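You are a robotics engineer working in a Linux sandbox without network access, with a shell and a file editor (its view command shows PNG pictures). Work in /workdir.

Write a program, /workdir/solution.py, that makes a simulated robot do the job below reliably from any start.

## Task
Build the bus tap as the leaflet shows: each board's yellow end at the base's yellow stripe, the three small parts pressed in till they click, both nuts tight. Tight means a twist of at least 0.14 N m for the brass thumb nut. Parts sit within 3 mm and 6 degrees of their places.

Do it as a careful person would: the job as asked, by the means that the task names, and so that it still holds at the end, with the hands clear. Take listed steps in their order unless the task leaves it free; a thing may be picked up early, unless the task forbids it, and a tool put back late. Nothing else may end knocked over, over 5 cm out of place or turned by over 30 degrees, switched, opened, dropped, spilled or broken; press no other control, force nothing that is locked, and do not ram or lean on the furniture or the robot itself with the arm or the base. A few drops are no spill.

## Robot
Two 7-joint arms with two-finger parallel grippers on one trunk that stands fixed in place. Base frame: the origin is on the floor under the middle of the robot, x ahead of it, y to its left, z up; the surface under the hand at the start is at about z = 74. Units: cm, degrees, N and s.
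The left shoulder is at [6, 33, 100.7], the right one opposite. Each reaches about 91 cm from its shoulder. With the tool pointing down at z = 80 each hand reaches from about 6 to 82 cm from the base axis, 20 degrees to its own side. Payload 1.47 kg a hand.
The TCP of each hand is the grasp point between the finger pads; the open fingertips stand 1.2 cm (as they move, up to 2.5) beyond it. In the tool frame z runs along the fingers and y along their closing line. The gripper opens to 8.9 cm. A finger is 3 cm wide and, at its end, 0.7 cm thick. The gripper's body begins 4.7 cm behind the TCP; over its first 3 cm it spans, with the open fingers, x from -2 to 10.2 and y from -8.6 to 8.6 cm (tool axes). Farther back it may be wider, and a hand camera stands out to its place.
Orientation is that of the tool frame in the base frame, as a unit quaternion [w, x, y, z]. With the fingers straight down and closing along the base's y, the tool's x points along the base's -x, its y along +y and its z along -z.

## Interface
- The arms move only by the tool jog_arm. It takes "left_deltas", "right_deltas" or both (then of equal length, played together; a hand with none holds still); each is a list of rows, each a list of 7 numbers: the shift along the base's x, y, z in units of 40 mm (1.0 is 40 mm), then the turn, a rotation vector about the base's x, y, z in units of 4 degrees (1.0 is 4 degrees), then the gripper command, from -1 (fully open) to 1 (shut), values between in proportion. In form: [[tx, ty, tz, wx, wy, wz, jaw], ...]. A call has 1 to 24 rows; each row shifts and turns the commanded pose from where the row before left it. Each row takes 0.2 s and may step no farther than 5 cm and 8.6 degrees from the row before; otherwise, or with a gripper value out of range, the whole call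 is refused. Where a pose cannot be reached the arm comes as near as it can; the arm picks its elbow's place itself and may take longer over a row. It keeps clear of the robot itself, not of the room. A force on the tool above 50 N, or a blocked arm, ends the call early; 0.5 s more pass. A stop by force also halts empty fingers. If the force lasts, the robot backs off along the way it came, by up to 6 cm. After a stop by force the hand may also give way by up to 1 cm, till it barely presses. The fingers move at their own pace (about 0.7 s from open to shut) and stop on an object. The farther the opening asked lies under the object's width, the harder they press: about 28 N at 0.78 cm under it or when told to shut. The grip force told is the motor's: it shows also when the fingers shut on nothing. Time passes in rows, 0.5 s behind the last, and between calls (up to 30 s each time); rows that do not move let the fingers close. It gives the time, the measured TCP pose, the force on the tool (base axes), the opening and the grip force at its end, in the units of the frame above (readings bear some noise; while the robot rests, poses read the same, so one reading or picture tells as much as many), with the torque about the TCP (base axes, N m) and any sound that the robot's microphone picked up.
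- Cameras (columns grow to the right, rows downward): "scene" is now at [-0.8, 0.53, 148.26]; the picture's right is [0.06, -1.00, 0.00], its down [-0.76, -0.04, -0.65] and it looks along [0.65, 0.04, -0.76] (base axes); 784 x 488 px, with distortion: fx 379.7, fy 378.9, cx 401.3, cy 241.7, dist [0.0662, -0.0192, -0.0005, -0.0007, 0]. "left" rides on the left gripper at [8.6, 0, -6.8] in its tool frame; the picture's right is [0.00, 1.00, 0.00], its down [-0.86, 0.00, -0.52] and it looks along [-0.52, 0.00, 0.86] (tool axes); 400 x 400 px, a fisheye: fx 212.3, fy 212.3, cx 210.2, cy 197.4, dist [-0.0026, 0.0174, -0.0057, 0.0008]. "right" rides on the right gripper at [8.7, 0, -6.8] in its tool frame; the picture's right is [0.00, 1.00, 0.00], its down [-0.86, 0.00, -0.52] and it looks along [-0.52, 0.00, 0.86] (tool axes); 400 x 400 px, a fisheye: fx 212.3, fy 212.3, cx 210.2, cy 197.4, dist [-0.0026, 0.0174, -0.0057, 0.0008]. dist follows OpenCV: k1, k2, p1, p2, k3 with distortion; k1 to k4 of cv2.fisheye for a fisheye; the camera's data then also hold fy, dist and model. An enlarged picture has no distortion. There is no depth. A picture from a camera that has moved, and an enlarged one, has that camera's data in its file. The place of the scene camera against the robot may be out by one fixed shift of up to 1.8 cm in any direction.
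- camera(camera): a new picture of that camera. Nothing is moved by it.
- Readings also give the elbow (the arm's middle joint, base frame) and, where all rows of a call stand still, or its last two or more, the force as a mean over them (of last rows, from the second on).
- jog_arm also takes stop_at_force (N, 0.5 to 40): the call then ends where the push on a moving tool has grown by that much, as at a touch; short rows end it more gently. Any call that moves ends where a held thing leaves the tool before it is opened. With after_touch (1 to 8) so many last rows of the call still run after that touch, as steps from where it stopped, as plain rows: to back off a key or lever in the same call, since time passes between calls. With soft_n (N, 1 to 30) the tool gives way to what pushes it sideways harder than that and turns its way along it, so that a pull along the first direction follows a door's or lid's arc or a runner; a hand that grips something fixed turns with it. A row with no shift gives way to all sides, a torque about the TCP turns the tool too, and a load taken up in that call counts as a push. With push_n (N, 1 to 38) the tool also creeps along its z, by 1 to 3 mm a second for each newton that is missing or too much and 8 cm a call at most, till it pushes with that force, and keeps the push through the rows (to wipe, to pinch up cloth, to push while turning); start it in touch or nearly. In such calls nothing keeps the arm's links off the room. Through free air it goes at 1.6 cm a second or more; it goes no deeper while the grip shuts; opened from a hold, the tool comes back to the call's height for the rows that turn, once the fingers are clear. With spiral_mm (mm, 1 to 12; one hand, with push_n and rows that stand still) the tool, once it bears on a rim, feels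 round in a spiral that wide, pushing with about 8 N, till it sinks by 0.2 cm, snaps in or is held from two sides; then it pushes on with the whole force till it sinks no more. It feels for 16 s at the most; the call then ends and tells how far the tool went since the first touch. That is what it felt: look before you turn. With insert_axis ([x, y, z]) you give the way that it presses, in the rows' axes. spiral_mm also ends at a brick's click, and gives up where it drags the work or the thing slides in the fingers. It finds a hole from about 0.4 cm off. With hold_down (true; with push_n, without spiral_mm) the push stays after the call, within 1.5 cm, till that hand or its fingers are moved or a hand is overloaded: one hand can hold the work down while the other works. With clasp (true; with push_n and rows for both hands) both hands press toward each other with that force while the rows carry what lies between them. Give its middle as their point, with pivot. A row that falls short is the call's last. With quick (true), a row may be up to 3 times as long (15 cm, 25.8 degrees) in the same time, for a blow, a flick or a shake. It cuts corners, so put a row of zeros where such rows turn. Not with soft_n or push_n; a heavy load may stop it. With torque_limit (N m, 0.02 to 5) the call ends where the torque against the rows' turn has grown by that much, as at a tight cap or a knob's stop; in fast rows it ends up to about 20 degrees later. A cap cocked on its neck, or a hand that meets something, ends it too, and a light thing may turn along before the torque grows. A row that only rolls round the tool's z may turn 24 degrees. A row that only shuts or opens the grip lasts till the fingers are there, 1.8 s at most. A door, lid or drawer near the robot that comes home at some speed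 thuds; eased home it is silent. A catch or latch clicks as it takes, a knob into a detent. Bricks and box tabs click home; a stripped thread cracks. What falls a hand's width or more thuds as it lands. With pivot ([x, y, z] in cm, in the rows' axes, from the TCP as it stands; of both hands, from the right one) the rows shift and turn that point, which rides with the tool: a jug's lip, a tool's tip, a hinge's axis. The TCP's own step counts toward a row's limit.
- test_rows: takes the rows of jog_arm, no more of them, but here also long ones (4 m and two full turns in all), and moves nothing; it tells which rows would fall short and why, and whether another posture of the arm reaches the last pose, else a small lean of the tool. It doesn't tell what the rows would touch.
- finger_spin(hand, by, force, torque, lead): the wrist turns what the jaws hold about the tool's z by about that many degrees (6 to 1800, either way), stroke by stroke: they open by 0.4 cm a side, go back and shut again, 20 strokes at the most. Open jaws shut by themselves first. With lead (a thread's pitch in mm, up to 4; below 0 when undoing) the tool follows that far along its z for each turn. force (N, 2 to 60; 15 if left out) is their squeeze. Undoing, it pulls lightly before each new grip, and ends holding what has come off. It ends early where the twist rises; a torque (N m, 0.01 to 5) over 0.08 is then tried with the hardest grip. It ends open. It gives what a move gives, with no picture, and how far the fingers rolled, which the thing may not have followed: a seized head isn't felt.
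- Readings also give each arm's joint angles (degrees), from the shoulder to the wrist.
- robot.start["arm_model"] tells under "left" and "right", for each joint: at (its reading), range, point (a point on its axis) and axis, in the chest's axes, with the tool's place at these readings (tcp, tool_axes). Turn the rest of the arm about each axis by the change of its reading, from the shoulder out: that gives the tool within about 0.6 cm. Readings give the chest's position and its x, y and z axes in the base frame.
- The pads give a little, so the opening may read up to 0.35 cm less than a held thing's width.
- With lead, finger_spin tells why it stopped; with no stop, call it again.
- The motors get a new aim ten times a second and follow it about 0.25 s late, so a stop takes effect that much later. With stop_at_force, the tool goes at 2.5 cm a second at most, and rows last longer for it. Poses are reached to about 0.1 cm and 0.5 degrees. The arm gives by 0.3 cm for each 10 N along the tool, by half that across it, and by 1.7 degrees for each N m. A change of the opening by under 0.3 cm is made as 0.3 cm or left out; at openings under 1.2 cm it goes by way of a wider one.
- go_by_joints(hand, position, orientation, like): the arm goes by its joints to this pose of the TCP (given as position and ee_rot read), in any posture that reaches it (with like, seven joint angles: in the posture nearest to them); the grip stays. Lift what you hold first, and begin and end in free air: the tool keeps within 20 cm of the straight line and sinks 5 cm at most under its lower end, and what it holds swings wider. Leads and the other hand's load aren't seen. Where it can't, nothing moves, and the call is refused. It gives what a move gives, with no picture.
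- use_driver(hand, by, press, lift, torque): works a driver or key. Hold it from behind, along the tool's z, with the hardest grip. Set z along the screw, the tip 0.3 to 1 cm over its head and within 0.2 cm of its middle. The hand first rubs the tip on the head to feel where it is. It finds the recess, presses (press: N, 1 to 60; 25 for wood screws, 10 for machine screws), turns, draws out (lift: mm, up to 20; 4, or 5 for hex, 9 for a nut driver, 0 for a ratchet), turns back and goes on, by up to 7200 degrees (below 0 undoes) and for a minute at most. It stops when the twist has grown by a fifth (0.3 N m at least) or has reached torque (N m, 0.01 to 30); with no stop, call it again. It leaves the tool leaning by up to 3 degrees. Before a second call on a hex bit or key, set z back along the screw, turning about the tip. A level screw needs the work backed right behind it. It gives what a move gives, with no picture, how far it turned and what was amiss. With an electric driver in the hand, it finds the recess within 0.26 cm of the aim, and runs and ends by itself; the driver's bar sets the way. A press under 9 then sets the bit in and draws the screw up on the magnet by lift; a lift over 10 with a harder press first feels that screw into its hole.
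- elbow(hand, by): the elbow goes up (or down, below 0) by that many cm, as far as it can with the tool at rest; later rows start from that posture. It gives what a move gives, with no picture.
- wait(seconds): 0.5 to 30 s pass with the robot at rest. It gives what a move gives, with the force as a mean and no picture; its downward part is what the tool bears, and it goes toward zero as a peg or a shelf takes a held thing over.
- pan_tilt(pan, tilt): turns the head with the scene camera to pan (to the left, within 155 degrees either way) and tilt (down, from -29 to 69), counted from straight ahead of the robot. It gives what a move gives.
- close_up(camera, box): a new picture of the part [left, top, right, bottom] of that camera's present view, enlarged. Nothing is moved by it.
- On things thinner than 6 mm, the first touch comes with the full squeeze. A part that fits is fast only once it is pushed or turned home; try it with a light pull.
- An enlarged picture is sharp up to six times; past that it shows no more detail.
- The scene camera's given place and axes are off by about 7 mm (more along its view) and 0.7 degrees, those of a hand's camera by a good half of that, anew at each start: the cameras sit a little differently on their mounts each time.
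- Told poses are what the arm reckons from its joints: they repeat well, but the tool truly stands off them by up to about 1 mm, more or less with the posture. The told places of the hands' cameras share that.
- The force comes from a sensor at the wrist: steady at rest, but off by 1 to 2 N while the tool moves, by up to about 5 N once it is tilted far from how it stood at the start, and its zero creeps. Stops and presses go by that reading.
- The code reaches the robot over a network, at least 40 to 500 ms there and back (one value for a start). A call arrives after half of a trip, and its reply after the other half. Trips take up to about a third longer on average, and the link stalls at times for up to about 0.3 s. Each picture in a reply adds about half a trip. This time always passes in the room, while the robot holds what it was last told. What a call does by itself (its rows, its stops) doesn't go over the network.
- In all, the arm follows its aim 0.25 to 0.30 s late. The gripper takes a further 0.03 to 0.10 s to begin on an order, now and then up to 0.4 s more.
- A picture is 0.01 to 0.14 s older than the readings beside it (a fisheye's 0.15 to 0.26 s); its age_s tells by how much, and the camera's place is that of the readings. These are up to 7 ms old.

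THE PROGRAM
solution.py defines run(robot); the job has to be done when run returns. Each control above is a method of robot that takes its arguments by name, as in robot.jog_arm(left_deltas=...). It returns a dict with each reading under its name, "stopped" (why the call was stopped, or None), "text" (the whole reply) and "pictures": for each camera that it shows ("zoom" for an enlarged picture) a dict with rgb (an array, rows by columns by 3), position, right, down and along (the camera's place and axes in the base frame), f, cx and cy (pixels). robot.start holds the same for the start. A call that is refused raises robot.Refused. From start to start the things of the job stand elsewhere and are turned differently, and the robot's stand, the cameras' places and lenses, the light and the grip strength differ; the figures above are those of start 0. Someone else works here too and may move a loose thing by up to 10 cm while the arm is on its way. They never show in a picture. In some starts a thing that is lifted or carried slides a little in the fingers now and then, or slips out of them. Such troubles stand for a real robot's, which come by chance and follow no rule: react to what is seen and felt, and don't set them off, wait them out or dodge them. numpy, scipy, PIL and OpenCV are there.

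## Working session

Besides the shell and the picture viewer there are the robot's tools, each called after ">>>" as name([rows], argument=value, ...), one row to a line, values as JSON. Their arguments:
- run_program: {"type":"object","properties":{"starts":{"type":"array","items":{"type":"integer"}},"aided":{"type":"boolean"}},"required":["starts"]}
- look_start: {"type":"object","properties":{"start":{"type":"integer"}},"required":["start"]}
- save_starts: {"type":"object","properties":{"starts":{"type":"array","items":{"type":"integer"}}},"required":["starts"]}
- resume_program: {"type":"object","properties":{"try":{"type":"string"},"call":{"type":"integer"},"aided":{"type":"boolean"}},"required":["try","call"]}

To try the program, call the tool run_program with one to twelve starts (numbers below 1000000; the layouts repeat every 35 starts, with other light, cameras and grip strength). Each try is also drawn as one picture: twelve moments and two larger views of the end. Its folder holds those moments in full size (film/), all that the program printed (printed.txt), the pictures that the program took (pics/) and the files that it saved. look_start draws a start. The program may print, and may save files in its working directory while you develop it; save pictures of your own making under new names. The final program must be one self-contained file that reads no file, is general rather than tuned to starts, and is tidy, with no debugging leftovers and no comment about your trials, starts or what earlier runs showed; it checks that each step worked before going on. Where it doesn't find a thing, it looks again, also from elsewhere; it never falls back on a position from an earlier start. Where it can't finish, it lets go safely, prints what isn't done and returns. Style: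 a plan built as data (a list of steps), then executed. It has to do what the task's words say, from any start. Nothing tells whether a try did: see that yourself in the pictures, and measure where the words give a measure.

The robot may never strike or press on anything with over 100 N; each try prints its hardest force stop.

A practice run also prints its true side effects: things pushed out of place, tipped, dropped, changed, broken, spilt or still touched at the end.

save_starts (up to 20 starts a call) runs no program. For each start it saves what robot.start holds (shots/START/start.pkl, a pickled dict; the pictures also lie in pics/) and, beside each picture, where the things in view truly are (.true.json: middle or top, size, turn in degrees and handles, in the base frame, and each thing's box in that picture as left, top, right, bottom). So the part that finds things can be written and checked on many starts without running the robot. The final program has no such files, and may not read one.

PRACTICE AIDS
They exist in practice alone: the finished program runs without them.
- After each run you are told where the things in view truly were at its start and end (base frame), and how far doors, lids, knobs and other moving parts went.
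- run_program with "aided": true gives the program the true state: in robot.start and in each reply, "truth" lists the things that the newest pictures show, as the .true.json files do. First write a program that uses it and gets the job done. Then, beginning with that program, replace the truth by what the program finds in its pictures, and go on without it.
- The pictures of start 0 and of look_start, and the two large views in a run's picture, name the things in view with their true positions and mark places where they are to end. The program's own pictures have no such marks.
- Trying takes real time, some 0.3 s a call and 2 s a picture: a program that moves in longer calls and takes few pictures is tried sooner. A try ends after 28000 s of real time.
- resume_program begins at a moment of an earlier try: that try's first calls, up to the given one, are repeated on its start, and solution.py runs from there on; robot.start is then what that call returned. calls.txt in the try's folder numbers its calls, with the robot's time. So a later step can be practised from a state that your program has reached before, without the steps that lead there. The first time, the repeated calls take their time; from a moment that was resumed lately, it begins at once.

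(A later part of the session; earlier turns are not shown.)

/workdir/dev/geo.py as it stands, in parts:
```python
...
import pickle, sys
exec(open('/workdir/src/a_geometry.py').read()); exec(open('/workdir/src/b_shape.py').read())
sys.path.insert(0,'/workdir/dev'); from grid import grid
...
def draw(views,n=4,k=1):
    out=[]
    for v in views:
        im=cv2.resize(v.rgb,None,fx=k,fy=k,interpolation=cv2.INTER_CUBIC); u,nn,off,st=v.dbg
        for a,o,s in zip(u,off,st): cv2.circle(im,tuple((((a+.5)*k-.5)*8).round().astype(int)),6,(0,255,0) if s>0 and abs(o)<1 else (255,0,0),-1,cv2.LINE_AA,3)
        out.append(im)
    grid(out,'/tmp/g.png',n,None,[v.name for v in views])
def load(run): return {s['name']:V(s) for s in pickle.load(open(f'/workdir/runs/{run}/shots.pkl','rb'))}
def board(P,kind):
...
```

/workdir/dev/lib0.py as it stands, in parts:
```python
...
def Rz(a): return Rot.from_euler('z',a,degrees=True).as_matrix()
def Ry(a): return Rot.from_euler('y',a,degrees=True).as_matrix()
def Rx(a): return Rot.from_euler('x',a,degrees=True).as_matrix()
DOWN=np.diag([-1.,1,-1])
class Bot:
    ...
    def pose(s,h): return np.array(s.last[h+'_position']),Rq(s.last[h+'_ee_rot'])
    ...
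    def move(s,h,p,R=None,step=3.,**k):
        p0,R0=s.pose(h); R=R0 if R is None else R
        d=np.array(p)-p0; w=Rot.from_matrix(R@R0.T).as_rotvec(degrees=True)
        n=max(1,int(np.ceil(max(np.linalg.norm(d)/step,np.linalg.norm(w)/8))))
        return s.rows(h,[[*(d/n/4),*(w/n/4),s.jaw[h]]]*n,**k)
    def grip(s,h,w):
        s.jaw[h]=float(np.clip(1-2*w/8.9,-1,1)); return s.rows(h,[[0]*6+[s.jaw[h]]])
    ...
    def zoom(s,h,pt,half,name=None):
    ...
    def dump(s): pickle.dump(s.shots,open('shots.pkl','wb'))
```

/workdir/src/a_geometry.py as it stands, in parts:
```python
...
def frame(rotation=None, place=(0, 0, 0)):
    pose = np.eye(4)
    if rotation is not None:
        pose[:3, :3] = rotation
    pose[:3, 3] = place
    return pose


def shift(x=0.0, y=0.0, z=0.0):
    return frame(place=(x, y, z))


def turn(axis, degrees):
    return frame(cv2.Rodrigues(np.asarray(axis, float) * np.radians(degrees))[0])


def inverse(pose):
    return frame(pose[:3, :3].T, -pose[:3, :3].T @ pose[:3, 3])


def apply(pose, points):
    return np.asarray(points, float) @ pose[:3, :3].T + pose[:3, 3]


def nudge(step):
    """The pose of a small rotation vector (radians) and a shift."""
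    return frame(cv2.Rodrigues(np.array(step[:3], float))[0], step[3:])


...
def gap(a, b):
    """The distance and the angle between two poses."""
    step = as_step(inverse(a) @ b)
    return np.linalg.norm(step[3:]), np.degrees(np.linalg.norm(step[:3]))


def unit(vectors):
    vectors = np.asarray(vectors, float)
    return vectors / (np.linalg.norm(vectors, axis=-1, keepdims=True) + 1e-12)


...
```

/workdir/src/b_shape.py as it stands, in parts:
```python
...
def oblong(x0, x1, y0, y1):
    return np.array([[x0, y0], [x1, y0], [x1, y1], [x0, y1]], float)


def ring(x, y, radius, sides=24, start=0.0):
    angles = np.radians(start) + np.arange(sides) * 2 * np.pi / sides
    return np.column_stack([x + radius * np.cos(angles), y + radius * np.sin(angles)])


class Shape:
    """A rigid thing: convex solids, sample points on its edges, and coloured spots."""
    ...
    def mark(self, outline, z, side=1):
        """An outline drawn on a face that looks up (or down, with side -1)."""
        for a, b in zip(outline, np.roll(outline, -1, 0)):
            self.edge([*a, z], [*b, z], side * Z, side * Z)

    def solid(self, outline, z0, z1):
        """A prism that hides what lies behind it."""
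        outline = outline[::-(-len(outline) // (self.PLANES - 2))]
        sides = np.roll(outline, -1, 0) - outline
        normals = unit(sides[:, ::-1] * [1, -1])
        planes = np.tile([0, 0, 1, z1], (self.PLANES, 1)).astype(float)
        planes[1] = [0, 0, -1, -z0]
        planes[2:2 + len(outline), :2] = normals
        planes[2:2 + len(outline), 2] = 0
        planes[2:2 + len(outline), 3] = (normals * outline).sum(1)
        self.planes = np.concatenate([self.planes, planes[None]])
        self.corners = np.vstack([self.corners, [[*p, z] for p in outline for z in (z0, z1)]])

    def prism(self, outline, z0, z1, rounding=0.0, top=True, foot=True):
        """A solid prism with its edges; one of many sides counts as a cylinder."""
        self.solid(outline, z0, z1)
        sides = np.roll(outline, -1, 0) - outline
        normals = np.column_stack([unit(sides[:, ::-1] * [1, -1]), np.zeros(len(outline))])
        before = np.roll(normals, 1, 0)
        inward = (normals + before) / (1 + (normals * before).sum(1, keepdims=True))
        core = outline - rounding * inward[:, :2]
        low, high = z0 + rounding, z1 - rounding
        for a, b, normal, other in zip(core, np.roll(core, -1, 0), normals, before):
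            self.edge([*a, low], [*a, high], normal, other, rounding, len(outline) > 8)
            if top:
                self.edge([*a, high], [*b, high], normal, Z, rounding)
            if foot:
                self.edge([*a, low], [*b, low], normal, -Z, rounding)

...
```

View /tmp/g.png

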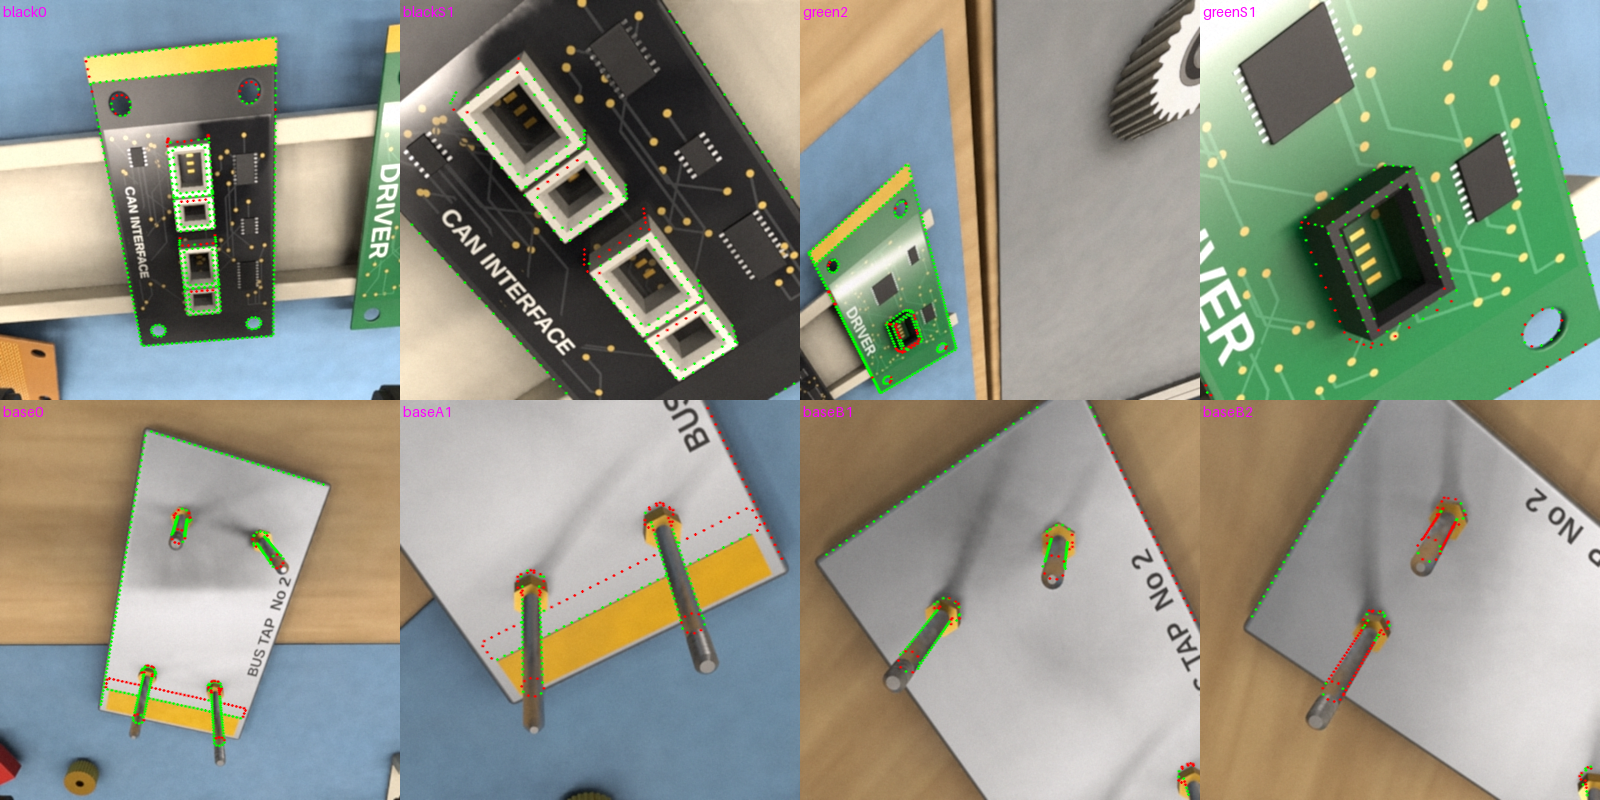

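```bash
cd /workdir; cat > /tmp/exp.py <<'EOF'
def look(b,h,pt,yaw,dist,half,name,pitch=0,roll=0,a=(-.4,0,.917)):
    R=Rz(yaw)@DOWN@Ry(pitch)@Rx(roll)
    c=np.array([8.65,0,-6.85]); a=np.array(a)/np.linalg.norm(a)
    p=np.array(pt)-R@(c+a*dist)
    b.move(h,p,R)
    b.zoom(h,pt,half,name)
def run(robot):
    b=Bot(robot)
    b.move('right',[40,-30,105],DOWN)
    h='left'; B=np.array([54.3,-0.8,77])
    V=[(0,0,0,22),(-30,0,0,28),(-60,20,0,22),(-60,-20,0,24),(-90,0,20,23),(-90,0,-20,23),(-135,0,0,22),(-180,0,0,22)]
    for i,(yaw,p,r,d) in enumerate(V):
        look(b,h,B,yaw,d,8.5,f'base{i}',p,r)
        b.zoom(h,B+[0,4.3,1.5],4.3,f'baseA{i}')
        b.zoom(h,B+[0,-4.3,1.5],4.3,f'baseB{i}')
    b.move(h,[50,10,95],Rz(-90)@DOWN)
    for i,(yaw,p,r,d) in enumerate([(-120,0,0,16),(-90,20,0,17),(-45,-20,0,19),(0,0,15,17)]):
        look(b,h,[47,15,74.6],yaw,d,6,f'brown{i}',p,r)
    b.move(h,[40,10,88],DOWN)
    for i,w in enumerate([8.9,5.6,3,1.2]):
        b.grip(h,w); t,R=b.pose(h)
        b.zoom(h,t+R[:,2]*.5,w/2+2,f'fing{i}')
    b.grip(h,8.9)
    b.move(h,[50,30,100],DOWN)
    h='right'
    for i,(yaw,p,r,d) in enumerate([(0,0,0,22),(45,20,0,22),(90,-20,0,24),(135,0,15,23)]):
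        look(b,h,B,yaw,d,8.5,f'rbase{i}',p,r)
    b.move(h,[45,-15,95],Rz(90)@DOWN)
    for i,(yaw,p,r,d) in enumerate([(135,0,0,16),(90,-25,0,19),(45,-30,0,20),(10,0,0,16)]):
        look(b,h,[36,-24,75.2],yaw,d,3,f'spacer{i}',p,r)
    for i,(yaw,p,r,d) in enumerate([(10,0,0,16),(45,-35,0,20),(90,-35,0,20),(135,0,0,16)]):
        look(b,h,[42,-3,75.0],yaw,d,2.4,f'red{i}',p,r)
    b.move(h,[52,-15,92],Rz(90)@DOWN)
    for i,(yaw,p,r,d) in enumerate([(135,0,0,18),(90,-20,0,21),(45,-30,0,22),(10,0,0,18)]):
        look(b,h,[57.5,-21,74.8],yaw,d,2,f'purple{i}',p,r)
        b.zoom(h,[57,-14,75.2],2.4,f'blue{i}')
        b.zoom(h,[62,-5,74.9],2.4,f'nut{i}')
    b.dump()
EOF
cat dev/lib0.py /tmp/exp.py > solution.py
python3 -c "
import json
for t in json.load(open('shots/1/pics/000_scene.true.json'))['things']: print(t['name'],t['centre'],t['yaw'])"
```

```text
bus tap base [54.0, -1.0, 78.2] -90.0
black interface board [56.9, 24.6, 76.1] -1.0
green driver board [57.1, 33.4, 76.1] -1.0
brown perfboard [47.0, 14.7, 74.9] -172.0
white spacer bar [70.9, -26.9, 75.4] -30.0
white spacer bar [51.1, -20.9, 75.4] -44.0
white spacer bar [51.7, -13.6, 75.4] 43.0
white spacer bar [35.5, -24.3, 75.2] 36.0
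blue transceiver module [57.3, -13.6, 75.2] 178.0
red isolator module [42.1, -2.8, 75.0] -79.0
purple resistor plug [57.7, -21.0, 74.8] 154.0
brass thumb nut [62.9, 2.7, 74.9] -33.0
brass thumb nut [61.9, -4.9, 74.9] -8.0
teal battery cell [53.3, -38.5, 78.1] -90.0
teal battery cell [57.3, -38.5, 78.1] -90.0
teal battery cell [51.3, -43.3, 78.1] -90.0
```

>>> run_program(starts=[1])

```text
start 1: the program crashed; ended at 31 s after 36 calls; force stops 0; side effects: none; picture: runs/007_start1/film.png
truly, at the start (base frame, cm): bus tap base middle [54.0, -1.0, 78.2], turned -90.0 degrees; black interface board middle [56.9, 24.6, 76.1], turned -1.0 degrees; green driver board middle [57.1, 33.4, 76.1], turned -1.0 degrees; brown perfboard middle [47.0, 14.7, 74.9], turned -172.0 degrees; white spacer bar middle [70.9, -26.9, 75.4], turned -30.0 degrees; white spacer bar middle [51.1, -20.9, 75.4], turned -44.0 degrees; white spacer bar middle [51.7, -13.6, 75.4], turned 43.0 degrees; white spacer bar middle [35.5, -24.3, 75.2], turned 36.0 degrees; blue transceiver module middle [57.3, -13.6, 75.2], turned 178.0 degrees; red isolator module middle [42.1, -2.8, 75.0], turned -79.0 degrees; purple resistor plug middle [57.7, -21.0, 74.8], turned 154.0 degrees; brass thumb nut middle [62.9, 2.7, 74.9], turned -33.0 degrees; brass thumb nut middle [61.9, -4.9, 74.9], turned -8.0 degrees; teal battery cell middle [53.3, -38.5, 78.1], turned -90.0 degrees; teal battery cell middle [57.3, -38.5, 78.1], turned -90.0 degrees; teal battery cell middle [51.3, -43.3, 78.1], turned -90.0 degrees
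truly, at the end (base frame, cm): bus tap base middle [54.0, -1.0, 78.2], turned -90.0 degrees; black interface board middle [56.9, 24.6, 76.1], turned -1.0 degrees; green driver board middle [57.1, 33.4, 76.1], turned -1.0 degrees; brown perfboard middle [47.0, 14.7, 74.9], turned -172.0 degrees; white spacer bar middle [70.9, -26.9, 75.4], turned -30.0 degrees; white spacer bar middle [51.1, -20.9, 75.4], turned -44.0 degrees; white spacer bar middle [51.7, -13.6, 75.4], turned 43.0 degrees; white spacer bar middle [35.5, -24.3, 75.2], turned 36.0 degrees; blue transceiver module middle [57.3, -13.6, 75.2], turned 178.0 degrees; red isolator module middle [42.1, -2.8, 75.0], turned -79.0 degrees; purple resistor plug middle [57.7, -21.0, 74.8], turned 154.0 degrees; brass thumb nut middle [62.9, 2.7, 74.9], turned -33.0 degrees; brass thumb nut middle [61.9, -4.9, 74.9], turned -8.0 degrees; leaflet middle [79.4, -0.8, 87.5], turned -87.0 degrees; board rest middle [57.2, 24.6, 74.9], turned -91.0 degrees; module stand middle [64.8, -17.6, 74.8], turned -90.0 degrees
Traceback (most recent call last):
  File "solution.py", line 58, in run
    look(b,h,[47,15,74.6],yaw,d,6,f'brown{i}',p,r)
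    ~~~~^^^^^^^^^^^^^^^^^^^^^^^^^^^^^^^^^^^^^^^^^^
  File "solution.py", line 46, in look
    b.zoom(h,pt,half,name)
    ~~~~~~^^^^^^^^^^^^^^^^
  File "solution.py", line 35, in zoom
    r=s.r.close_up(camera=h,box=[int(u-hp),int(w-hp),int(u+hp),int(w+hp)])
Refused: -61 is not a number from 0 to 400
```

```bash
cd /workdir; cat > dev/lib1.py <<'EOF'
import pickle, time
from PIL import Image
DOWN=frame(np.diag([-1.,1,-1]))
class Arm:
    def __init__(s,model,chest):
        s.at=np.array(model['at']); s.low,s.high=np.array(model['range']).T
        s.points=apply(chest,model['point']); s.axes=unit(np.array(model['axis'])@chest[:3,:3].T)
        U,_,W=np.linalg.svd(np.array(model['tool_axes']).T); s.home=chest@frame(U@W,model['tcp'])
    def forward(s,q):
        T=np.eye(4); P=[];A=[]
        for p,a,d in zip(s.points,s.axes,q-s.at):
            P.append(T[:3,:3]@p+T[:3,3]); A.append(T[:3,:3]@a)
            R=cv2.Rodrigues(a*np.radians(d))[0]; T=T@frame(R,p-R@p)
        return T@s.home,np.array(P),np.array(A)
    def solve(s,q,goal):
        q=q.copy()
        for _ in range(12):
            T,P,A=s.forward(q)
            e=np.r_[cv2.Rodrigues(goal[:3,:3]@T[:3,:3].T)[0].ravel()*20,goal[:3,3]-T[:3,3]]
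            if np.linalg.norm(e)<.02: break
            J=np.vstack([A.T*20,np.cross(A,T[:3,3]-P).T])
            q+=np.degrees(J.T@np.linalg.solve(J@J.T+np.eye(6),e))
        return q,np.linalg.norm(e)
def way(a,b,wind=0,step=4.,deg=8.):
    D=b[:3,:3]@a[:3,:3].T; q=Rotation.from_matrix(D).as_quat(); th=(np.degrees(2*np.arctan2(q[2],q[3]))+180)%360-180+360*wind
    rest=Rotation.from_matrix(turn(Z,-th)[:3,:3]@D).as_rotvec()
    n=int(max(1,np.ceil(np.linalg.norm(b[:3,3]-a[:3,3])/step),np.ceil(np.hypot(th,np.degrees(np.linalg.norm(rest)))/deg)))
    return [frame((turn(Z,th*k)@nudge(np.r_[rest*k,0,0,0])@a)[:3,:3],a[:3,3]+k*(b[:3,3]-a[:3,3])) for k in np.arange(1,n+1)/n]
class Bot:
    def __init__(s,robot):
        s.r=robot; s.last=robot.start; s.jaw={h:float(np.clip(1-2*s.last[h+'_width']/8.88,-1,1)) if s.last[h+'_grasp_force']<5 else 1. for h in('left','right')}; s.shots=[]; s.log=open('log.txt','w')
        if 'arm_model' in robot.start: s.arm={h:Arm(robot.start['arm_model'][h],frame(np.array(robot.start['chest axes']).T,robot.start['chest position'])) for h in s.jaw}
    def pose(s,h):
        q=s.last[h+'_ee_rot']; return frame(Rotation.from_quat([*q[1:],q[0]]).as_matrix(),s.last[h+'_position'])
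    def note(s,h,r,what=''):
        s.last=r
        keys=[k for k in r if k not in s.r.start and k not in('truth',) and 'allow' not in k]
        print(what,'t',r['clock'],h,r[h+'_position'],'F',r[h+'_contact_force'],'T',r[h+'_wrist_torque'],'w',r[h+'_width'],r[h+'_grasp_force'],'q',r[h+'_joint angles'],'el',r[h+'_elbow'],r['stopped'] or '',{k:r[k] for k in keys} or '',file=s.log,flush=True)
        return r
    def rows(s,h,rows,**k):
        for i in range(0,len(rows),24):
            r=s.note(h,s.r.jog_arm(**{h+'_deltas':[[float(x) for x in q] for q in rows[i:i+24]]},**k),str(k or ''))
            if r['stopped']: break
        return r
    def path(s,h,poses,rest=2,**k):
        ps=[s.pose(h)]+poses
        rows=[[*((b[:3,3]-a[:3,3])/4),*(Rotation.from_matrix(b[:3,:3]@a[:3,:3].T).as_rotvec(degrees=True)/4),s.jaw[h]] for a,b in zip(ps,ps[1:])]
        return s.rows(h,rows+[[0]*6+[s.jaw[h]]]*rest,**k)
    def move(s,h,goal,step=4.,rest=2,**k):
        a=s.pose(h); q=np.array(s.last[h+'_joint angles']); wind=0
        if gap(a,goal)[1]>5:
            for p in way(a,goal,0,8,20): q,e=s.arm[h].solve(q,p)
            if abs(q[6])>180: wind=int(np.sign(q[6]))*(-1 if h=='left' else 1)
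            print('pred',q.round(0),wind,file=s.log)
        return s.path(h,way(a,goal,wind,step),rest,**k)
    def by(s,h,d,**k): return s.move(h,shift(*d)@s.pose(h),**k)
    def grip(s,h,w):
        s.jaw[h]=float(np.clip(1-2*w/8.88,-1,1)); return s.rows(h,[[0]*6+[s.jaw[h]]])
    def zoom(s,h,pt,half,name=None):
        cam=s.pose(h)@frame(np.array([[0,1,0],[-.8557,0,-.5174],[-.5174,0,.8557]]).T,[8.65,0,-6.85]); v=apply(inverse(cam),pt); K=s.r.start['pictures'].get(h,dict(f=212.3,cx=205,cy=200))
        rr=np.hypot(v[0],v[1]); th=np.arctan2(rr,v[2]); u=K['cx']+K['f']*th*v[0]/rr; w=K['cy']+K['f']*th*v[1]/rr
        hp=K['f']*half/np.linalg.norm(v)
        r=s.r.close_up(camera=h,box=[int(np.clip(x,0,400)) for x in(u-hp,w-hp,u+hp,w+hp)])
        p=r['pictures']['zoom']; T=s.pose(h)
        s.shots.append(dict(name=name,hand=h,pic=p,tcp=(T[:3,3],T[:3,:3]),truth=r.get('truth'),width=s.last[h+'_width']))
        if name: Image.fromarray(p['rgb']).save(name+'.png')
        return r
    def szoom(s,pt,half,name):
        K=s.r.start['pictures'].get('scene') or s.r.camera(camera='scene')['pictures']['scene']; ax=np.array([K['right'],K['down'],K['along']])
        v=ax@(np.array(pt)-K['position']); u=K['cx']+K['f']*v[0]/v[2]; w=K['cy']+K['f']*v[1]/v[2]; hp=K['f']*half/v[2]
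        r=s.r.close_up(camera='scene',box=[int(u-hp),int(w-hp),int(u+hp),int(w+hp)]); Image.fromarray(r['pictures']['zoom']['rgb'][:,148:636]).save(name+'.png'); return r
    def dump(s): pickle.dump(s.shots,open('shots.pkl','wb'))
def look(b,h,pt,yaw,dist,half,name,pitch=0,roll=0,a=(-.4,0,.917)):
    R=turn(Z,yaw)@DOWN@turn(Y,pitch)@turn(X,roll)
    b.move(h,shift(*pt)@R@shift(*-(np.array([8.65,0,-6.85])+unit(a)*dist)))
    return b.zoom(h,pt,half,name)
EOF
cat > /tmp/exp.py <<'EOF'
def run(robot):
    b=Bot(robot)
    b.move('right',shift(40,-40,105)@turn(Z,-45)@DOWN)
    h='left'; B=np.array([54.,-1,77])
    V=[(0,0,0,22),(30,0,0,28),(60,20,0,22),(60,-20,0,24),(90,0,20,23),(90,0,-20,23),(135,0,0,22),(180,0,0,22),(270,0,0,22)]
    for i,(yaw,p,r,d) in enumerate(V):
        look(b,h,B,yaw,d,8.5,f'base{i}',p,r)
        b.zoom(h,B+[0,4.3,1.5],4.3,f'baseA{i}')
        b.zoom(h,B+[0,-4.3,1.5],4.3,f'baseB{i}')
    b.move(h,shift(50,10,95)@turn(Z,150)@DOWN)
    for i,(yaw,p,r,d) in enumerate([(120,0,0,16),(90,20,0,17),(45,-20,0,19),(0,0,15,17)]):
        look(b,h,[47,14.7,74.6],yaw,d,6,f'brown{i}',p,r)
    b.move(h,shift(38,10,88)@turn(Z,90)@DOWN)
    for i,w in enumerate([8.9,5.6,3,1.2]):
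        b.grip(h,w); b.zoom(h,apply(b.pose(h),[0,0,.5]),w/2+2,f'fing{i}')
    b.grip(h,8.9)
    b.move(h,shift(40,40,105)@turn(Z,45)@DOWN)
    h='right'
    for i,(yaw,p,r,d) in enumerate([(0,0,0,22),(-45,20,0,22),(-90,-20,0,24),(-135,0,15,23),(-200,0,0,23)]):
        look(b,h,B,yaw,d,8.5,f'rbase{i}',p,r)
    b.move(h,shift(45,-15,95)@turn(Z,-135)@DOWN)
    for i,(yaw,p,r,d) in enumerate([(-135,0,0,16),(-90,-25,0,19),(-45,30,0,20),(-10,0,0,16)]):
        look(b,h,[35.5,-24.3,75.2],yaw,d,3,f'spacer{i}',p,r)
    for i,(yaw,p,r,d) in enumerate([(-10,0,0,18),(-45,35,0,20),(-90,35,0,20),(-135,0,0,18)]):
        look(b,h,[42.1,-2.8,75.0],yaw,d,2.4,f'red{i}',p,r)
    b.move(h,shift(52,-15,92)@turn(Z,-135)@DOWN)
    for i,(yaw,p,r,d) in enumerate([(-180,0,0,20),(-90,-20,0,21),(-45,30,0,22),(-10,0,0,20)]):
        look(b,h,[57.7,-21,74.8],yaw,d,2,f'purple{i}',p,r)
        b.zoom(h,[57.3,-13.6,75.2],2.4,f'blue{i}')
    for i,(yaw,p,r,d) in enumerate([(-10,0,0,23),(-90,-15,0,23),(-135,25,0,25)]):
        look(b,h,[61.9,-4.9,74.9],yaw,d,2,f'nut{i}',p,r)
    b.dump()
EOF
cat src/a_geometry.py dev/lib1.py /tmp/exp.py > solution.py
```

```text
(no output)
```

>>> run_program(starts=[1])

```text
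start 1: the program ran to its end; ended at 153 s after 105 calls; force stops 0; side effects: none; picture: runs/008_start1/film.png
truly, at the start (base frame, cm): bus tap base middle [54.0, -1.0, 78.2], turned -90.0 degrees; black interface board middle [56.9, 24.6, 76.1], turned -1.0 degrees; green driver board middle [57.1, 33.4, 76.1], turned -1.0 degrees; brown perfboard middle [47.0, 14.7, 74.9], turned -172.0 degrees; white spacer bar middle [70.9, -26.9, 75.4], turned -30.0 degrees; white spacer bar middle [51.1, -20.9, 75.4], turned -44.0 degrees; white spacer bar middle [51.7, -13.6, 75.4], turned 43.0 degrees; white spacer bar middle [35.5, -24.3, 75.2], turned 36.0 degrees; blue transceiver module middle [57.3, -13.6, 75.2], turned 178.0 degrees; red isolator module middle [42.1, -2.8, 75.0], turned -79.0 degrees; purple resistor plug middle [57.7, -21.0, 74.8], turned 154.0 degrees; brass thumb nut middle [62.9, 2.7, 74.9], turned -33.0 degrees; brass thumb nut middle [61.9, -4.9, 74.9], turned -8.0 degrees; teal battery cell middle [53.3, -38.5, 78.1], turned -90.0 degrees; teal battery cell middle [57.3, -38.5, 78.1], turned -90.0 degrees; teal battery cell middle [51.3, -43.3, 78.1], turned -90.0 degrees
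truly, at the end (base frame, cm): bus tap base middle [54.0, -1.0, 78.2], turned -90.0 degrees; black interface board middle [56.9, 24.6, 76.1], turned -1.0 degrees; green driver board middle [57.1, 33.4, 76.1], turned -1.0 degrees; brown perfboard middle [47.0, 14.7, 74.9], turned -172.0 degrees; white spacer bar middle [70.9, -26.9, 75.4], turned -30.0 degrees; white spacer bar middle [51.1, -20.9, 75.4], turned -44.0 degrees; white spacer bar middle [51.7, -13.6, 75.4], turned 43.0 degrees; white spacer bar middle [35.5, -24.3, 75.2], turned 36.0 degrees; blue transceiver module middle [57.3, -13.6, 75.2], turned 178.0 degrees; red isolator module middle [42.1, -2.8, 75.0], turned -79.0 degrees; purple resistor plug middle [57.7, -21.0, 74.8], turned 154.0 degrees; brass thumb nut middle [62.9, 2.7, 74.9], turned -33.0 degrees; brass thumb nut middle [61.9, -4.9, 74.9], turned -8.0 degrees; module stand middle [64.8, -17.6, 74.8], turned -90.0 degrees; leaflet middle [79.4, -0.8, 87.5], turned -87.0 degrees; teal battery cell middle [57.3, -38.5, 78.1], turned -90.0 degrees
```

```bash
cd /workdir; sed -E 's/ F \[[^]]*\] T \[[^]]*\] w [0-9.]+ [0-9.]+//' runs/008_start1/log.txt | cut -c1-170 | head -48
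cat > /tmp/m1.py <<'EOF'
exec(open('/workdir/dev/geo.py').read())
P,_=pickle.load(open('/tmp/m1.pkl','rb'))
P.update(bx=0,bl=7.5,bw=4.5,bt=.8,br=.1,y0=-7.35,y1=-5.9,yw=4.05,qx=4.3,qy=2.,hex=.5,hexa=30,hexh=.6,tall=7.25,short=6.6,pr=.25,tr=.17,sr=.1)
S=load('008_start1'); sel=lambda *a:[v for n,v in S.items() if n[:-1] in a]
cams={'left':frame(place=(0,0,0)),'right':np.eye(4)}
B=lambda x,y,z,yaw:shift(x,y,z)@turn(Z,yaw)
objs=[dict(build=base,pose=B(54,-1,75,-90),views=sel('base','rbase'))]
solve(objs,P,[],cams,[20,20,20,15,15,15,10,10,6,6,4,4])
solve(objs,P,'bx bl bw y0 y1 yw  hex hexh tall short pr tr sr'.split(),cams,[8,8,6,6,4,4,3,3])
objs[0]['views']=sel('base','baseA','baseB','rbase')
solve(objs,P,'bx bl bw y0 y1 yw qx qy hex hexh tall short pr tr sr'.split(),cams,[8,6,4,4,3,3])
draw([S[n] for n in 'base0 baseA2 baseB2 baseA4 baseB6 rbase1 rbase3 baseB8'.split()])
pickle.dump((P,cams),open('/tmp/m2.pkl','wb'))
EOF
time python3 /tmp/m1.py
```

```text
pred [  55.  -44.  -47.  126.  -30.   88. -116.] 0
 t 2.4 right [39.93, -40.01, 104.99] q [54.0, -43.9, -46.3, 126.3, -30.3, 87.5, -116.7] el [-1.3, -49.51, 124.3]  {'left_mean force': [0.3, -0.06, 0.06], 'right_mean forc
 t 5.1 left [53.81, -1.02, 90.29] q [56.5, 27.9, -25.8, 93.2, 13.4, 62.1, -153.0] el [17.81, 19.39, 124.41]  {'left_mean force': [0.66, -0.64, -0.21], 'right_mean force':
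pred [  63.   24.  -31.   90.   13.   69. -121.] 0
 t 8.5 left [51.82, -2.21, 95.89] q [63.6, 24.4, -32.2, 90.0, 13.3, 69.6, -121.0] el [15.7, 19.81, 125.51]  {'left_mean force': [0.09, -0.26, 0.3], 'right_mean force': [-
pred [  49.   31.  -31.   92.   38.   69. -116.] 0
 t 12.1 left [56.27, 2.83, 89.5] q [49.0, 31.2, -31.6, 92.0, 38.2, 69.2, -115.8] el [20.5, 20.5, 123.5]  {'left_mean force': [0.08, -0.35, -0.08], 'right_mean force': [-0
pred [ 78.  39. -41.  83.   5.  70. -79.] 0
 t 15.7 left [50.95, -6.32, 90.94] q [78.1, 39.2, -42.0, 83.0, 6.1, 70.5, -80.0] el [13.9, 12.7, 121.01]  {'left_mean force': [0.5, -0.01, 0.28], 'right_mean force': [-0.
pred [ 96.  19. -57. 120.   4.  34. -49.] 0
 t 19.3 left [49.09, -1.55, 90.38] q [97.3, 19.0, -57.5, 120.5, 4.0, 34.0, -50.0] el [8.91, 20.4, 127.49]  {'left_mean force': [0.59, -0.43, 0.1], 'right_mean force': [-0
pred [ 34.  68. -28.  22.  34. 110. -64.] 0
 t 23.4 left [58.81, -1.46, 90.37] q [33.3, 65.8, -19.3, 25.0, 26.4, 108.5, -63.2] el [31.01, 18.59, 108.21]  {'left_mean force': [-0.75, -0.19, 0.53], 'right_mean force'
pred [ 69.  33. -42.  92.  24.  65. -24.] 0
 t 27.5 left [54.3, -1.18, 90.29] q [62.2, 30.3, -33.7, 92.0, 18.5, 63.0, -21.2] el [17.2, 17.91, 123.81]  {'left_mean force': [0.26, -0.54, -0.15], 'right_mean force': [
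pred [ 68.  33. -42.  92.  23.  65.  21.] 0
 t 31.3 left [54.08, -1.03, 90.3] q [67.0, 32.0, -40.0, 92.0, 22.2, 64.3, 21.5] el [16.51, 16.92, 123.41]  {'left_mean force': [0.17, -0.48, 0.06], 'right_mean force': [-
pred [ 78.  39. -56.  92.  34.  68. 105.] 0
 t 36.3 left [53.89, -0.92, 90.31] q [78.4, 39.0, -56.9, 91.8, 34.6, 68.3, 104.2] el [14.49, 13.6, 121.71]  {'left_mean force': [-0.06, -0.4, -0.08], 'right_mean force': 
pred [ 74.   9. -49. 113.   8.  62.  -8.] 0
 t 42.2 left [50.08, 10.0, 94.97] q [71.4, 8.4, -45.8, 112.8, 6.6, 61.2, -7.2] el [12.1, 26.69, 129.2]  {'left_mean force': [0.24, -0.68, 0.14], 'right_mean force': [-0.2
pred [ 67.   8. -44. 136.   9.  39. -45.] 0
 t 44.2 left [45.89, 16.67, 82.34] q [68.4, 9.0, -46.1, 135.6, 10.5, 38.8, -45.6] el [12.5, 26.8, 129.11]  {'left_mean force': [0.67, -0.66, -0.12], 'right_mean force': [
pred [  53.    8.  -41.  138.   41.   39. -111.] 0
 t 46.9 left [47.05, 19.41, 82.21] q [51.9, 7.8, -40.3, 137.6, 40.9, 39.7, -110.6] el [13.59, 28.83, 129.2]  {'left_mean force': [0.02, -0.68, 0.02], 'right_mean force': 
pred [ 74.   4. -40. 136. -27.  40. -80.] 0
 t 50.1 left [45.08, 12.75, 84.89] q [71.0, 4.1, -36.8, 136.4, -27.6, 39.7, -79.4] el [11.01, 28.1, 129.6]  {'left_mean force': [0.54, -0.3, 0.28], 'right_mean force': [-
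pred [  54.   11.  -39.  133.   34.   40. -190.] 1
 t 56.3 left [47.23, 15.49, 83.61] q [75.0, 25.9, -58.7, 119.0, 30.2, 63.0, 53.1] el [14.31, 19.41, 125.9]  
 t 60.7 left [48.64, 17.23, 82.82] q [89.9, 35.5, -79.6, 130.2, 62.6, 58.5, 151.3] el [11.19, 15.2, 124.0]  {'left_mean force': [0.01, -0.52, 0.05], 'right_mean force': [
pred [ 126.   59. -103.  135.   59.   76.  261.] -1
 t 66.7 left [41.23, 12.1, 86.46] q [107.3, -6.7, -74.4, 136.8, -14.5, 47.2, 32.6] el [11.41, 33.4, 129.99]  
 t 70.0 left [38.17, 10.04, 87.96] q [113.6, -28.8, -75.1, 138.4, -34.6, 54.8, -27.6] el [15.8, 42.78, 126.98]  {'left_mean force': [0.36, -0.17, -0.05], 'right_mean forc
 t 71.0 left [38.18, 10.04, 87.96] q [113.6, -28.8, -75.0, 138.4, -34.6, 54.8, -27.6] el [15.8, 42.78, 126.98]  {'left_mean force': [0.49, -0.19, -0.12], 'right_mean forc
 t 72.9 left [38.18, 10.04, 87.96] q [113.6, -28.8, -75.0, 138.4, -34.6, 54.8, -27.6] el [15.8, 42.78, 126.98]  {'left_mean force': [0.48, -0.2, -0.15], 'right_mean force
 t 74.8 left [38.18, 10.04, 87.96] q [113.6, -28.8, -75.0, 138.4, -34.6, 54.8, -27.6] el [15.8, 42.78, 126.98]  {'left_mean force': [0.43, -0.17, -0.14], 'right_mean forc
 t 76.5 left [38.18, 10.04, 87.96] q [113.6, -28.8, -75.0, 138.4, -34.6, 54.8, -27.6] el [15.8, 42.78, 126.98]  {'left_mean force': [0.48, -0.15, -0.08], 'right_mean forc
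 t 78.6 left [38.18, 10.04, 87.96] q [113.6, -28.8, -75.0, 138.4, -34.6, 54.8, -27.6] el [15.8, 42.78, 126.98]  {'left_mean force': [0.49, -0.12, -0.13], 'right_mean forc
pred [ 78. -66. -51. 123. -47. 105. -99.] 0
 t 81.6 left [39.93, 40.06, 105.02] q [78.5, -66.3, -50.6, 123.3, -47.3, 105.2, -98.6] el [4.91, 58.78, 115.5]  {'left_mean force': [-0.24, -0.02, 0.21], 'right_mean forc
pred [  80.   38.  -59.   95.   35.   67. -168.] 0
 t 85.0 right [53.81, -0.96, 90.34] q [74.5, 33.3, -50.9, 95.4, 28.3, 65.1, -163.9] el [15.01, -15.9, 123.43]  {'left_mean force': [0.44, -0.6, 0.07], 'right_mean force':
pred [  56.   42.  -49.   83.   48.   84. -135.] 0
 t 88.0 right [57.13, -4.13, 89.61] q [55.7, 41.7, -47.8, 82.4, 46.5, 83.5, -134.4] el [21.7, -16.89, 120.21]  {'left_mean force': [0.15, -0.38, 0.44], 'right_mean force'
pred [ 74.  59. -61.  60.  31.  93. -65.] 0
 t 91.3 right [54.01, 5.03, 90.9] q [73.9, 58.8, -61.2, 60.5, 30.9, 92.0, -65.6] el [17.7, -8.88, 113.69]  {'left_mean force': [0.26, -0.69, 0.45], 'right_mean force': [-
pred [ 66.  47. -62.  83.  53.  86. -45.] 0
 t 94.4 right [57.02, -3.21, 90.73] q [66.8, 48.3, -64.1, 82.1, 54.2, 87.4, -45.8] el [19.49, -13.3, 118.49]  {'left_mean force': [0.25, -0.49, 0.17], 'right_mean force':
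base0:0.43 base1:0.53 base2:0.59 base3:0.44 base4:0.40 base5:0.57 base6:0.70 base7:0.68 base8:0.43 rbase0:1.44 rbase1:0.53 rbase2:1.00 rbase3:1.02 rbase4:1.04
{}
left [ 0.057 -0.391  0.176] [ 0.087 -0.097 -0.403]
right [-0.197  0.308  0.182] [-0.059 -0.05   0.049]
[53.977 -1.119 75.152] [-9.055e+01  6.000e-02  9.000e-02]
base0:0.12 base1:0.15 base2:0.20 base3:0.23 base4:0.17 base5:0.17 base6:0.64 base7:0.44 base8:0.18 rbase0:1.44 rbase1:0.34 rbase2:1.20 rbase3:0.87 rbase4:0.39
{'bx': -0.034, 'bl': 7.356, 'bw': 4.363, 'y0': -7.334, 'y1': -5.793, 'yw': 3.998, 'hex': 0.517, 'hexh': 0.587, 'tall': 7.015, 'short': 6.416, 'pr': 0.235, 'tr': 0.151, 'sr': 0.085}
left [-0.224 -0.312  0.131] [ 0.058 -0.203 -0.375]
right [-0.467  0.315  0.272] [-0.063 -0.161  0.08 ]
[53.963 -1.115 75.276] [-9.049e+01  7.000e-02 -3.000e-02]
base0:0.14 baseA0:0.13 baseB0:0.16 base1:0.26 baseA1:0.33 baseB1:0.35 base2:0.17 baseA2:0.17 baseB2:0.22 base3:0.27 baseA3:0.51 baseB3:0.17 base4:0.36 baseA4:0.22 baseB4:0.21 base5:0.17 baseA5:0.70 baseB5:0.56 base6:0.88 baseA6:0.38 baseB6:0.34 base7:0.20 baseA7:0.47 baseB7:0.47 base8:0.20 baseA8:0.23 baseB8:0.22 rbase0:1.37 rbase1:0.32 rbase2:1.39 rbase3:0.98 rbase4:0.54
{'bx': -0.026, 'bl': 7.345, 'bw': 4.328, 'y0': -7.312, 'y1': -5.772, 'yw': 3.988, 'qx': 4.283, 'qy': 1.991, 'hex': 0.519, 'hexh': 0.594, 'tall': 7.001, 'short': 6.402, 'pr': 0.238, 'tr': 0.154, 'sr': 0.09}
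left [-0.14  -0.308  0.067] [ 0.052 -0.195 -0.28 ]
right [-0.403  0.495  0.268] [-0.125 -0.15   0.151]
[53.954 -1.122 75.271] [-9.042e+01  4.000e-02 -7.000e-02]
real	0m5.461s
user	0m7.761s
sys	0m0.274s
```

View /tmp/g.png

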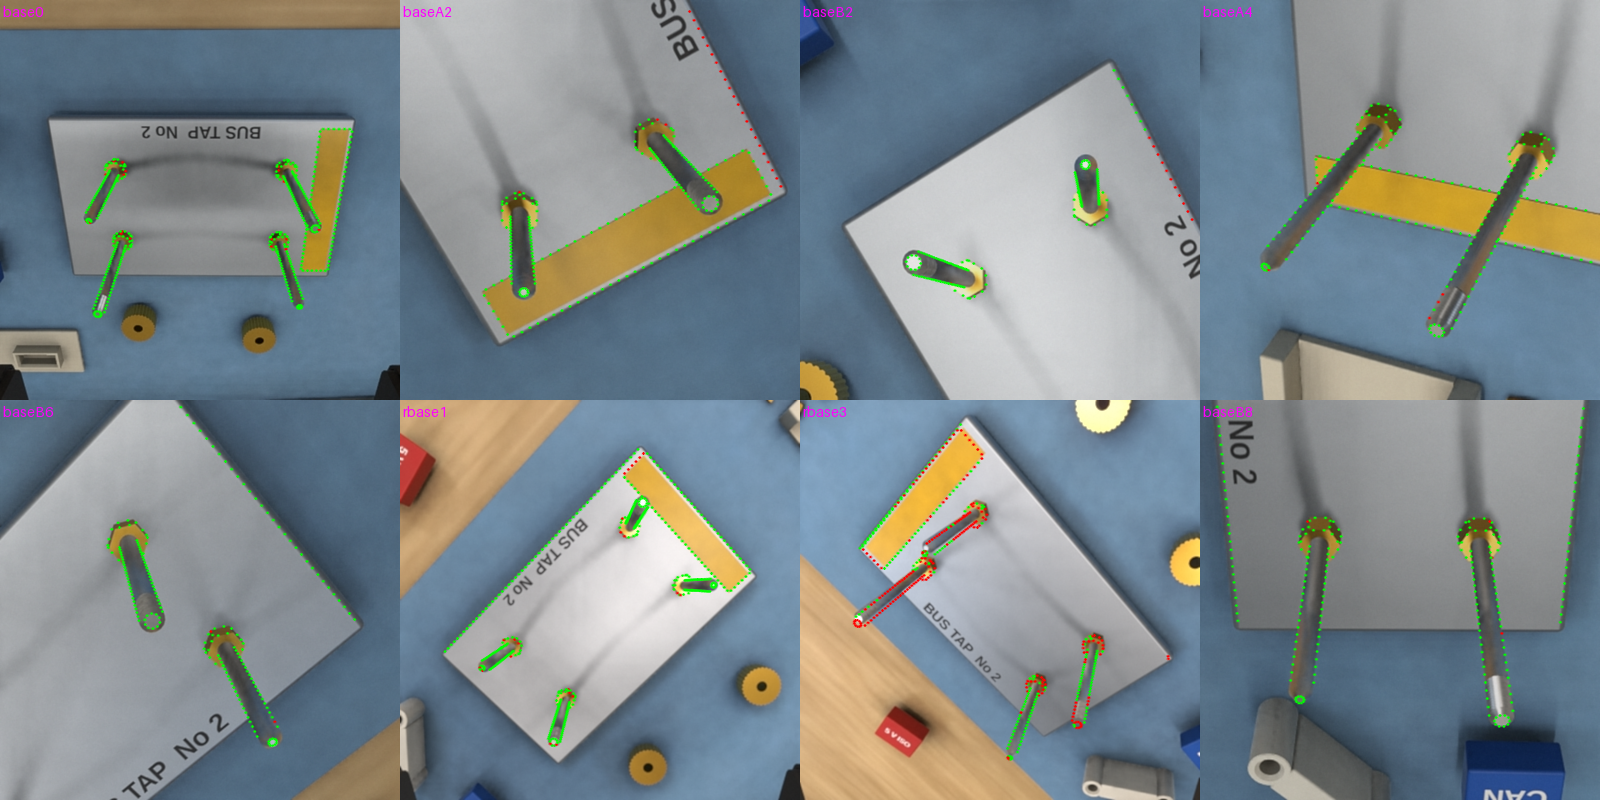

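```bash
cd /workdir; python3 - <<'EOF'
s=open('src/b_shape.py').read()
s=s.replace('''        self.solid(outline, z0, z1)
        sides = np.roll(outline, -1, 0) - outline
        normals = np.column_stack''','''        sides = np.roll(outline, -1, 0) - outline
        normals = np.column_stack''')
s=s.replace('''        low, high = z0 + rounding, z1 - rounding
''','''        low, high = z0 + rounding, z1 - rounding
        self.solid(outline - 0.4 * rounding * inward[:, :2], z0 + 0.4 * rounding, z1 - 0.4 * rounding)
''')
open('src/b_shape.py','w').write(s)
EOF
cat >> dev/geo.py <<'EOF'
def module(P):
    s=Shape(.12); s.prism(oblong(-P['ml'],P['ml'],-P['mw'],P['mw']),P['m0'],P['m1'],rounding=P['mr'])
    for a,b in((P['n0'],P['n1']),(P['n2'],P['n3'])):
        s.prism(oblong(a,b,-P['nw'],P['nw']),P['nz']+P['nc'],P['m0'],top=False)
        s.mark(oblong(a+P['nc'],b-P['nc'],-P['nw']+P['nc'],P['nw']-P['nc']),P['nz'],-1)
    return s
def purple(P):
    s=Shape(.1); s.prism(oblong(-P['pl'],P['pl'],-P['pw'],P['pw']),P['p0'],P['p1'],rounding=P['pro'])
    s.prism(oblong(P['pn0'],P['pn1'],-P['pnw'],P['pnw']),P['pz']+P['pc'],P['p0'],top=False)
    s.mark(oblong(P['pn0']+P['pc'],P['pn1']-P['pc'],-P['pnw']+P['pc'],P['pnw']-P['pc']),P['pz'],-1)
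    return s
def spacer(P):
    s=Shape(.15); h=P['sph']
    for k in(-1,1):
        s.prism(ring(0,k*P['spy'],P['spr']),-h,h)
        for side in(-1,1): s.mark(ring(0,k*P['spy'],P['spc'],12),side*h,side)
        s.mark(ring(0,k*P['spy'],P['spi'],12),h-P['spd'])
    s.prism(oblong(-P['spw'],P['spw'],-P['spl'],P['spl']),-P['spwh'],P['spwh'],rounding=P['spro'])
    s.planes[:2,0,3]-=.3
    return s
def nut(P):
    s=Shape(.15); s.prism(ring(0,0,P['nr']),P['nu0'],P['nu1']); s.mark(ring(0,0,P['nh'],12),P['nu1']); return s
def pads(P,w):
    s=Shape(.2); tip=P['tip']-P['L']+np.sqrt(P['L']**2-(w/2-.95)**2)
    for k in(-1,1):
        a,b=sorted([k*(w/2+P['in']),k*(w/2+P['out'])]); s.prism(oblong(-P['fw'],P['fw'],a,b),tip-3.9,tip,rounding=P['fr'])
    return s
P2=dict(ml=1.4,mw=1.,m0=-.3,m1=1.,mr=.06,n0=-1.15,n1=-.0,n2=.6,n3=1.2,nw=.35,nz=-1.,nc=.1,pl=1.,pw=.65,p0=-.3,p1=1.,pro=.06,pn0=-.75,pn1=.75,pnw=.35,pz=-1.,pc=.1,
 sph=1.2,spy=2.,spr=.58,spc=.42,spi=.3,spd=.15,spw=.45,spl=1.55,spwh=1.2,spro=.05,nr=1.03,nu0=-.7,nu1=.7,nh=.27,tip=2.5,L=5.3,fw=1.5,fr=.1,out=.7,**{'in':0.})
EOF
cat > /tmp/m1.py <<'EOF'
exec(open('/workdir/dev/geo.py').read())
P,cams=pickle.load(open('/tmp/m2.pkl','rb')); P.update(P2); P.update(bt=1.,bl=7.5,bw=4.5,bx=0)
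S=load('008_start1'); sel=lambda *a:[v for n,v in S.items() if n[:-1] in a]
B=lambda x,y,z,yaw:shift(x,y,z)@turn(Z,yaw)
bl=dict(build=base,pose=B(53.95,-1.12,75.25,-90.4),views=sel('base','baseA','baseB')); br=dict(build=base,pose=B(53.95,-1.12,75.25,-90.4),views=sel('rbase'))
solve([bl,br],P,'bx bl bw br y0 y1 yw hex hexh tall short pr tr sr'.split(),cams,[6,4,4,3,3,3])
bn=dict(build=lambda P:board(P,'brown'),pose=B(47,14.6,74.15,-172)@shift(.3),views=sel('brown'))
solve([bn],P,[],cams,[10,8,6,4],camfree=False,verbose=False)
solve([bn],P,'k kl ky kw kh ks kr'.split(),cams,[10,8,6,4,3],camfree=False)
solve([bn],P,'x0 x1 hw yel hr t k kl ky kw kh ks kr'.split(),cams,[4,3,3],camfree=False)
sp=dict(build=spacer,pose=B(35.5,-24.3,75.2,36),views=sel('spacer'))
solve([sp],P,[],cams,[15,10,8,6],camfree=False,verbose=False)
solve([sp],P,'sph spy spr spc spi spd spw spl spwh'.split(),cams,[8,6,4,4,3],camfree=False)
rd=dict(build=module,pose=B(42.1,-2.8,75,-79),views=sel('red')); bu=dict(build=module,pose=B(57.3,-13.6,75.2,178),views=sel('blue'))
solve([rd,bu],P,[],cams,[15,10,8,6],camfree=False,verbose=False)
solve([rd,bu],P,'ml mw m0 mr'.split(),cams,[8,6,4,4,3],camfree=False)
pu=dict(build=purple,pose=B(57.7,-21,74.85,154)@turn(X,90),views=sel('purple'))
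solve([pu],P,[],cams,[15,10,8,6],camfree=False,verbose=False)
solve([pu],P,'pl pw p0 pro pn0 pn1 pnw pz pc'.split(),cams,[8,6,4,4,3],camfree=False)
nu=dict(build=nut,pose=B(61.9,-4.9,74.9,0),views=sel('nut'))
solve([nu],P,'nr nu0 nh'.split(),cams,[15,10,8,6,4,4],camfree=False)
fi=[dict(build=lambda P,w=v.width:pads(P,w),pose=v.tcp,views=[v],nofing=True) for v in sel('fing')]
solve(fi,P,[],cams,[.6],camfree=False)
draw([S[n] for n in 'brown1 spacer0 spacer2 red1 red2 blue2 purple1 purple2 nut2 fing0 fing1 fing2'.split()])
pickle.dump((P,cams),open('/tmp/m3.pkl','wb'))
EOF
time python3 /tmp/m1.py | grep -v -E "^(left|right)|^base0"
```

```text
{'bx': -0.002, 'bl': 7.329, 'bw': 4.346, 'br': 0.015, 'y0': -7.329, 'y1': -5.779, 'yw': 3.986, 'hex': 0.516, 'hexh': 0.627, 'tall': 7.04, 'short': 6.445, 'pr': 0.238, 'tr': 0.154, 'sr': 0.09}
[53.946 -1.121 75.235] [-9.039e+01  6.000e-02 -1.600e-01]
[54.079 -1.137 75.137] [-9.045e+01 -5.000e-02 -1.000e-01]
brown0:0.51 brown1:0.76 brown2:0.46 brown3:0.51
{'k': -0.04, 'kl': 1.463, 'ky': 0.089, 'kw': 0.57, 'kh': 1.51, 'ks': 0.998, 'kr': 0.266}
[46.635 14.558 74.2  ] [-1.7205e+02  1.0000e-01  1.5000e+00]
brown0:0.46 brown1:0.55 brown2:0.44 brown3:0.40
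{'x0': -5.6, 'x1': 5.044, 'hw': 2.762, 'yel': -4.947, 'hr': 0.336, 't': 0.218, 'k': -0.001, 'kl': 1.476, 'ky': 0.01, 'kw': 0.567, 'kh': 1.509, 'ks': 0.998, 'kr': 0.266}
[46.673 14.515 74.213] [-1.7195e+02  2.0000e-02  2.0000e-02]
spacer0:0.42 spacer1:0.41 spacer2:0.44 spacer3:1.00
{'sph': 1.164, 'spy': 1.993, 'spr': 0.59, 'spc': 0.428, 'spi': 0.301, 'spd': 0.114, 'spw': 0.469, 'spl': 1.545, 'spwh': 1.2}
[ 35.586 -24.321  75.279] [35.93 -0.66  0.12]
red0:0.67 red1:0.32 red2:0.37 red3:0.32 blue0:0.40 blue1:0.27 blue2:0.56 blue3:0.67
{'ml': 1.415, 'mw': 1.013, 'm0': -0.312, 'mr': 0.172}
[42.217 -2.855 75.058] [-79.11  -0.68  -1.05]
[ 57.356 -13.762  75.188] [177.89  -0.57  -0.31]
purple0:0.97 purple1:0.39 purple2:0.42 purple3:1.08
{'pl': 0.987, 'pw': 0.66, 'p0': -0.284, 'pro': 0.049, 'pn0': -0.701, 'pn1': 0.691, 'pnw': 0.413, 'pz': -0.994, 'pc': 0.106}
[ 57.772 -21.149  74.813] [ 1.5389e+02 -9.0000e-02  8.9440e+01]
nut0:0.67 nut1:0.62 nut2:0.87
{'nr': 1.044, 'nu0': -0.651, 'nh': 0.288}
[62.042 -5.005 74.878] [0.16 0.48 0.34]
fing0:0.14 fing1:0.35 fing2:0.20 fing3:0.32
{}
[38.193 10.012 87.998] [-8.969e+01 -7.000e-02 -1.799e+02]
[38.184 10.046 87.974] [ -89.88   -0.49 -179.81]
[38.176 10.021 88.015] [ -89.98   -1.27 -179.69]
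[38.18   9.947 88.074] [ -89.82   -0.49 -179.88]
real	0m5.381s
user	0m6.233s
sys	0m0.165s
```

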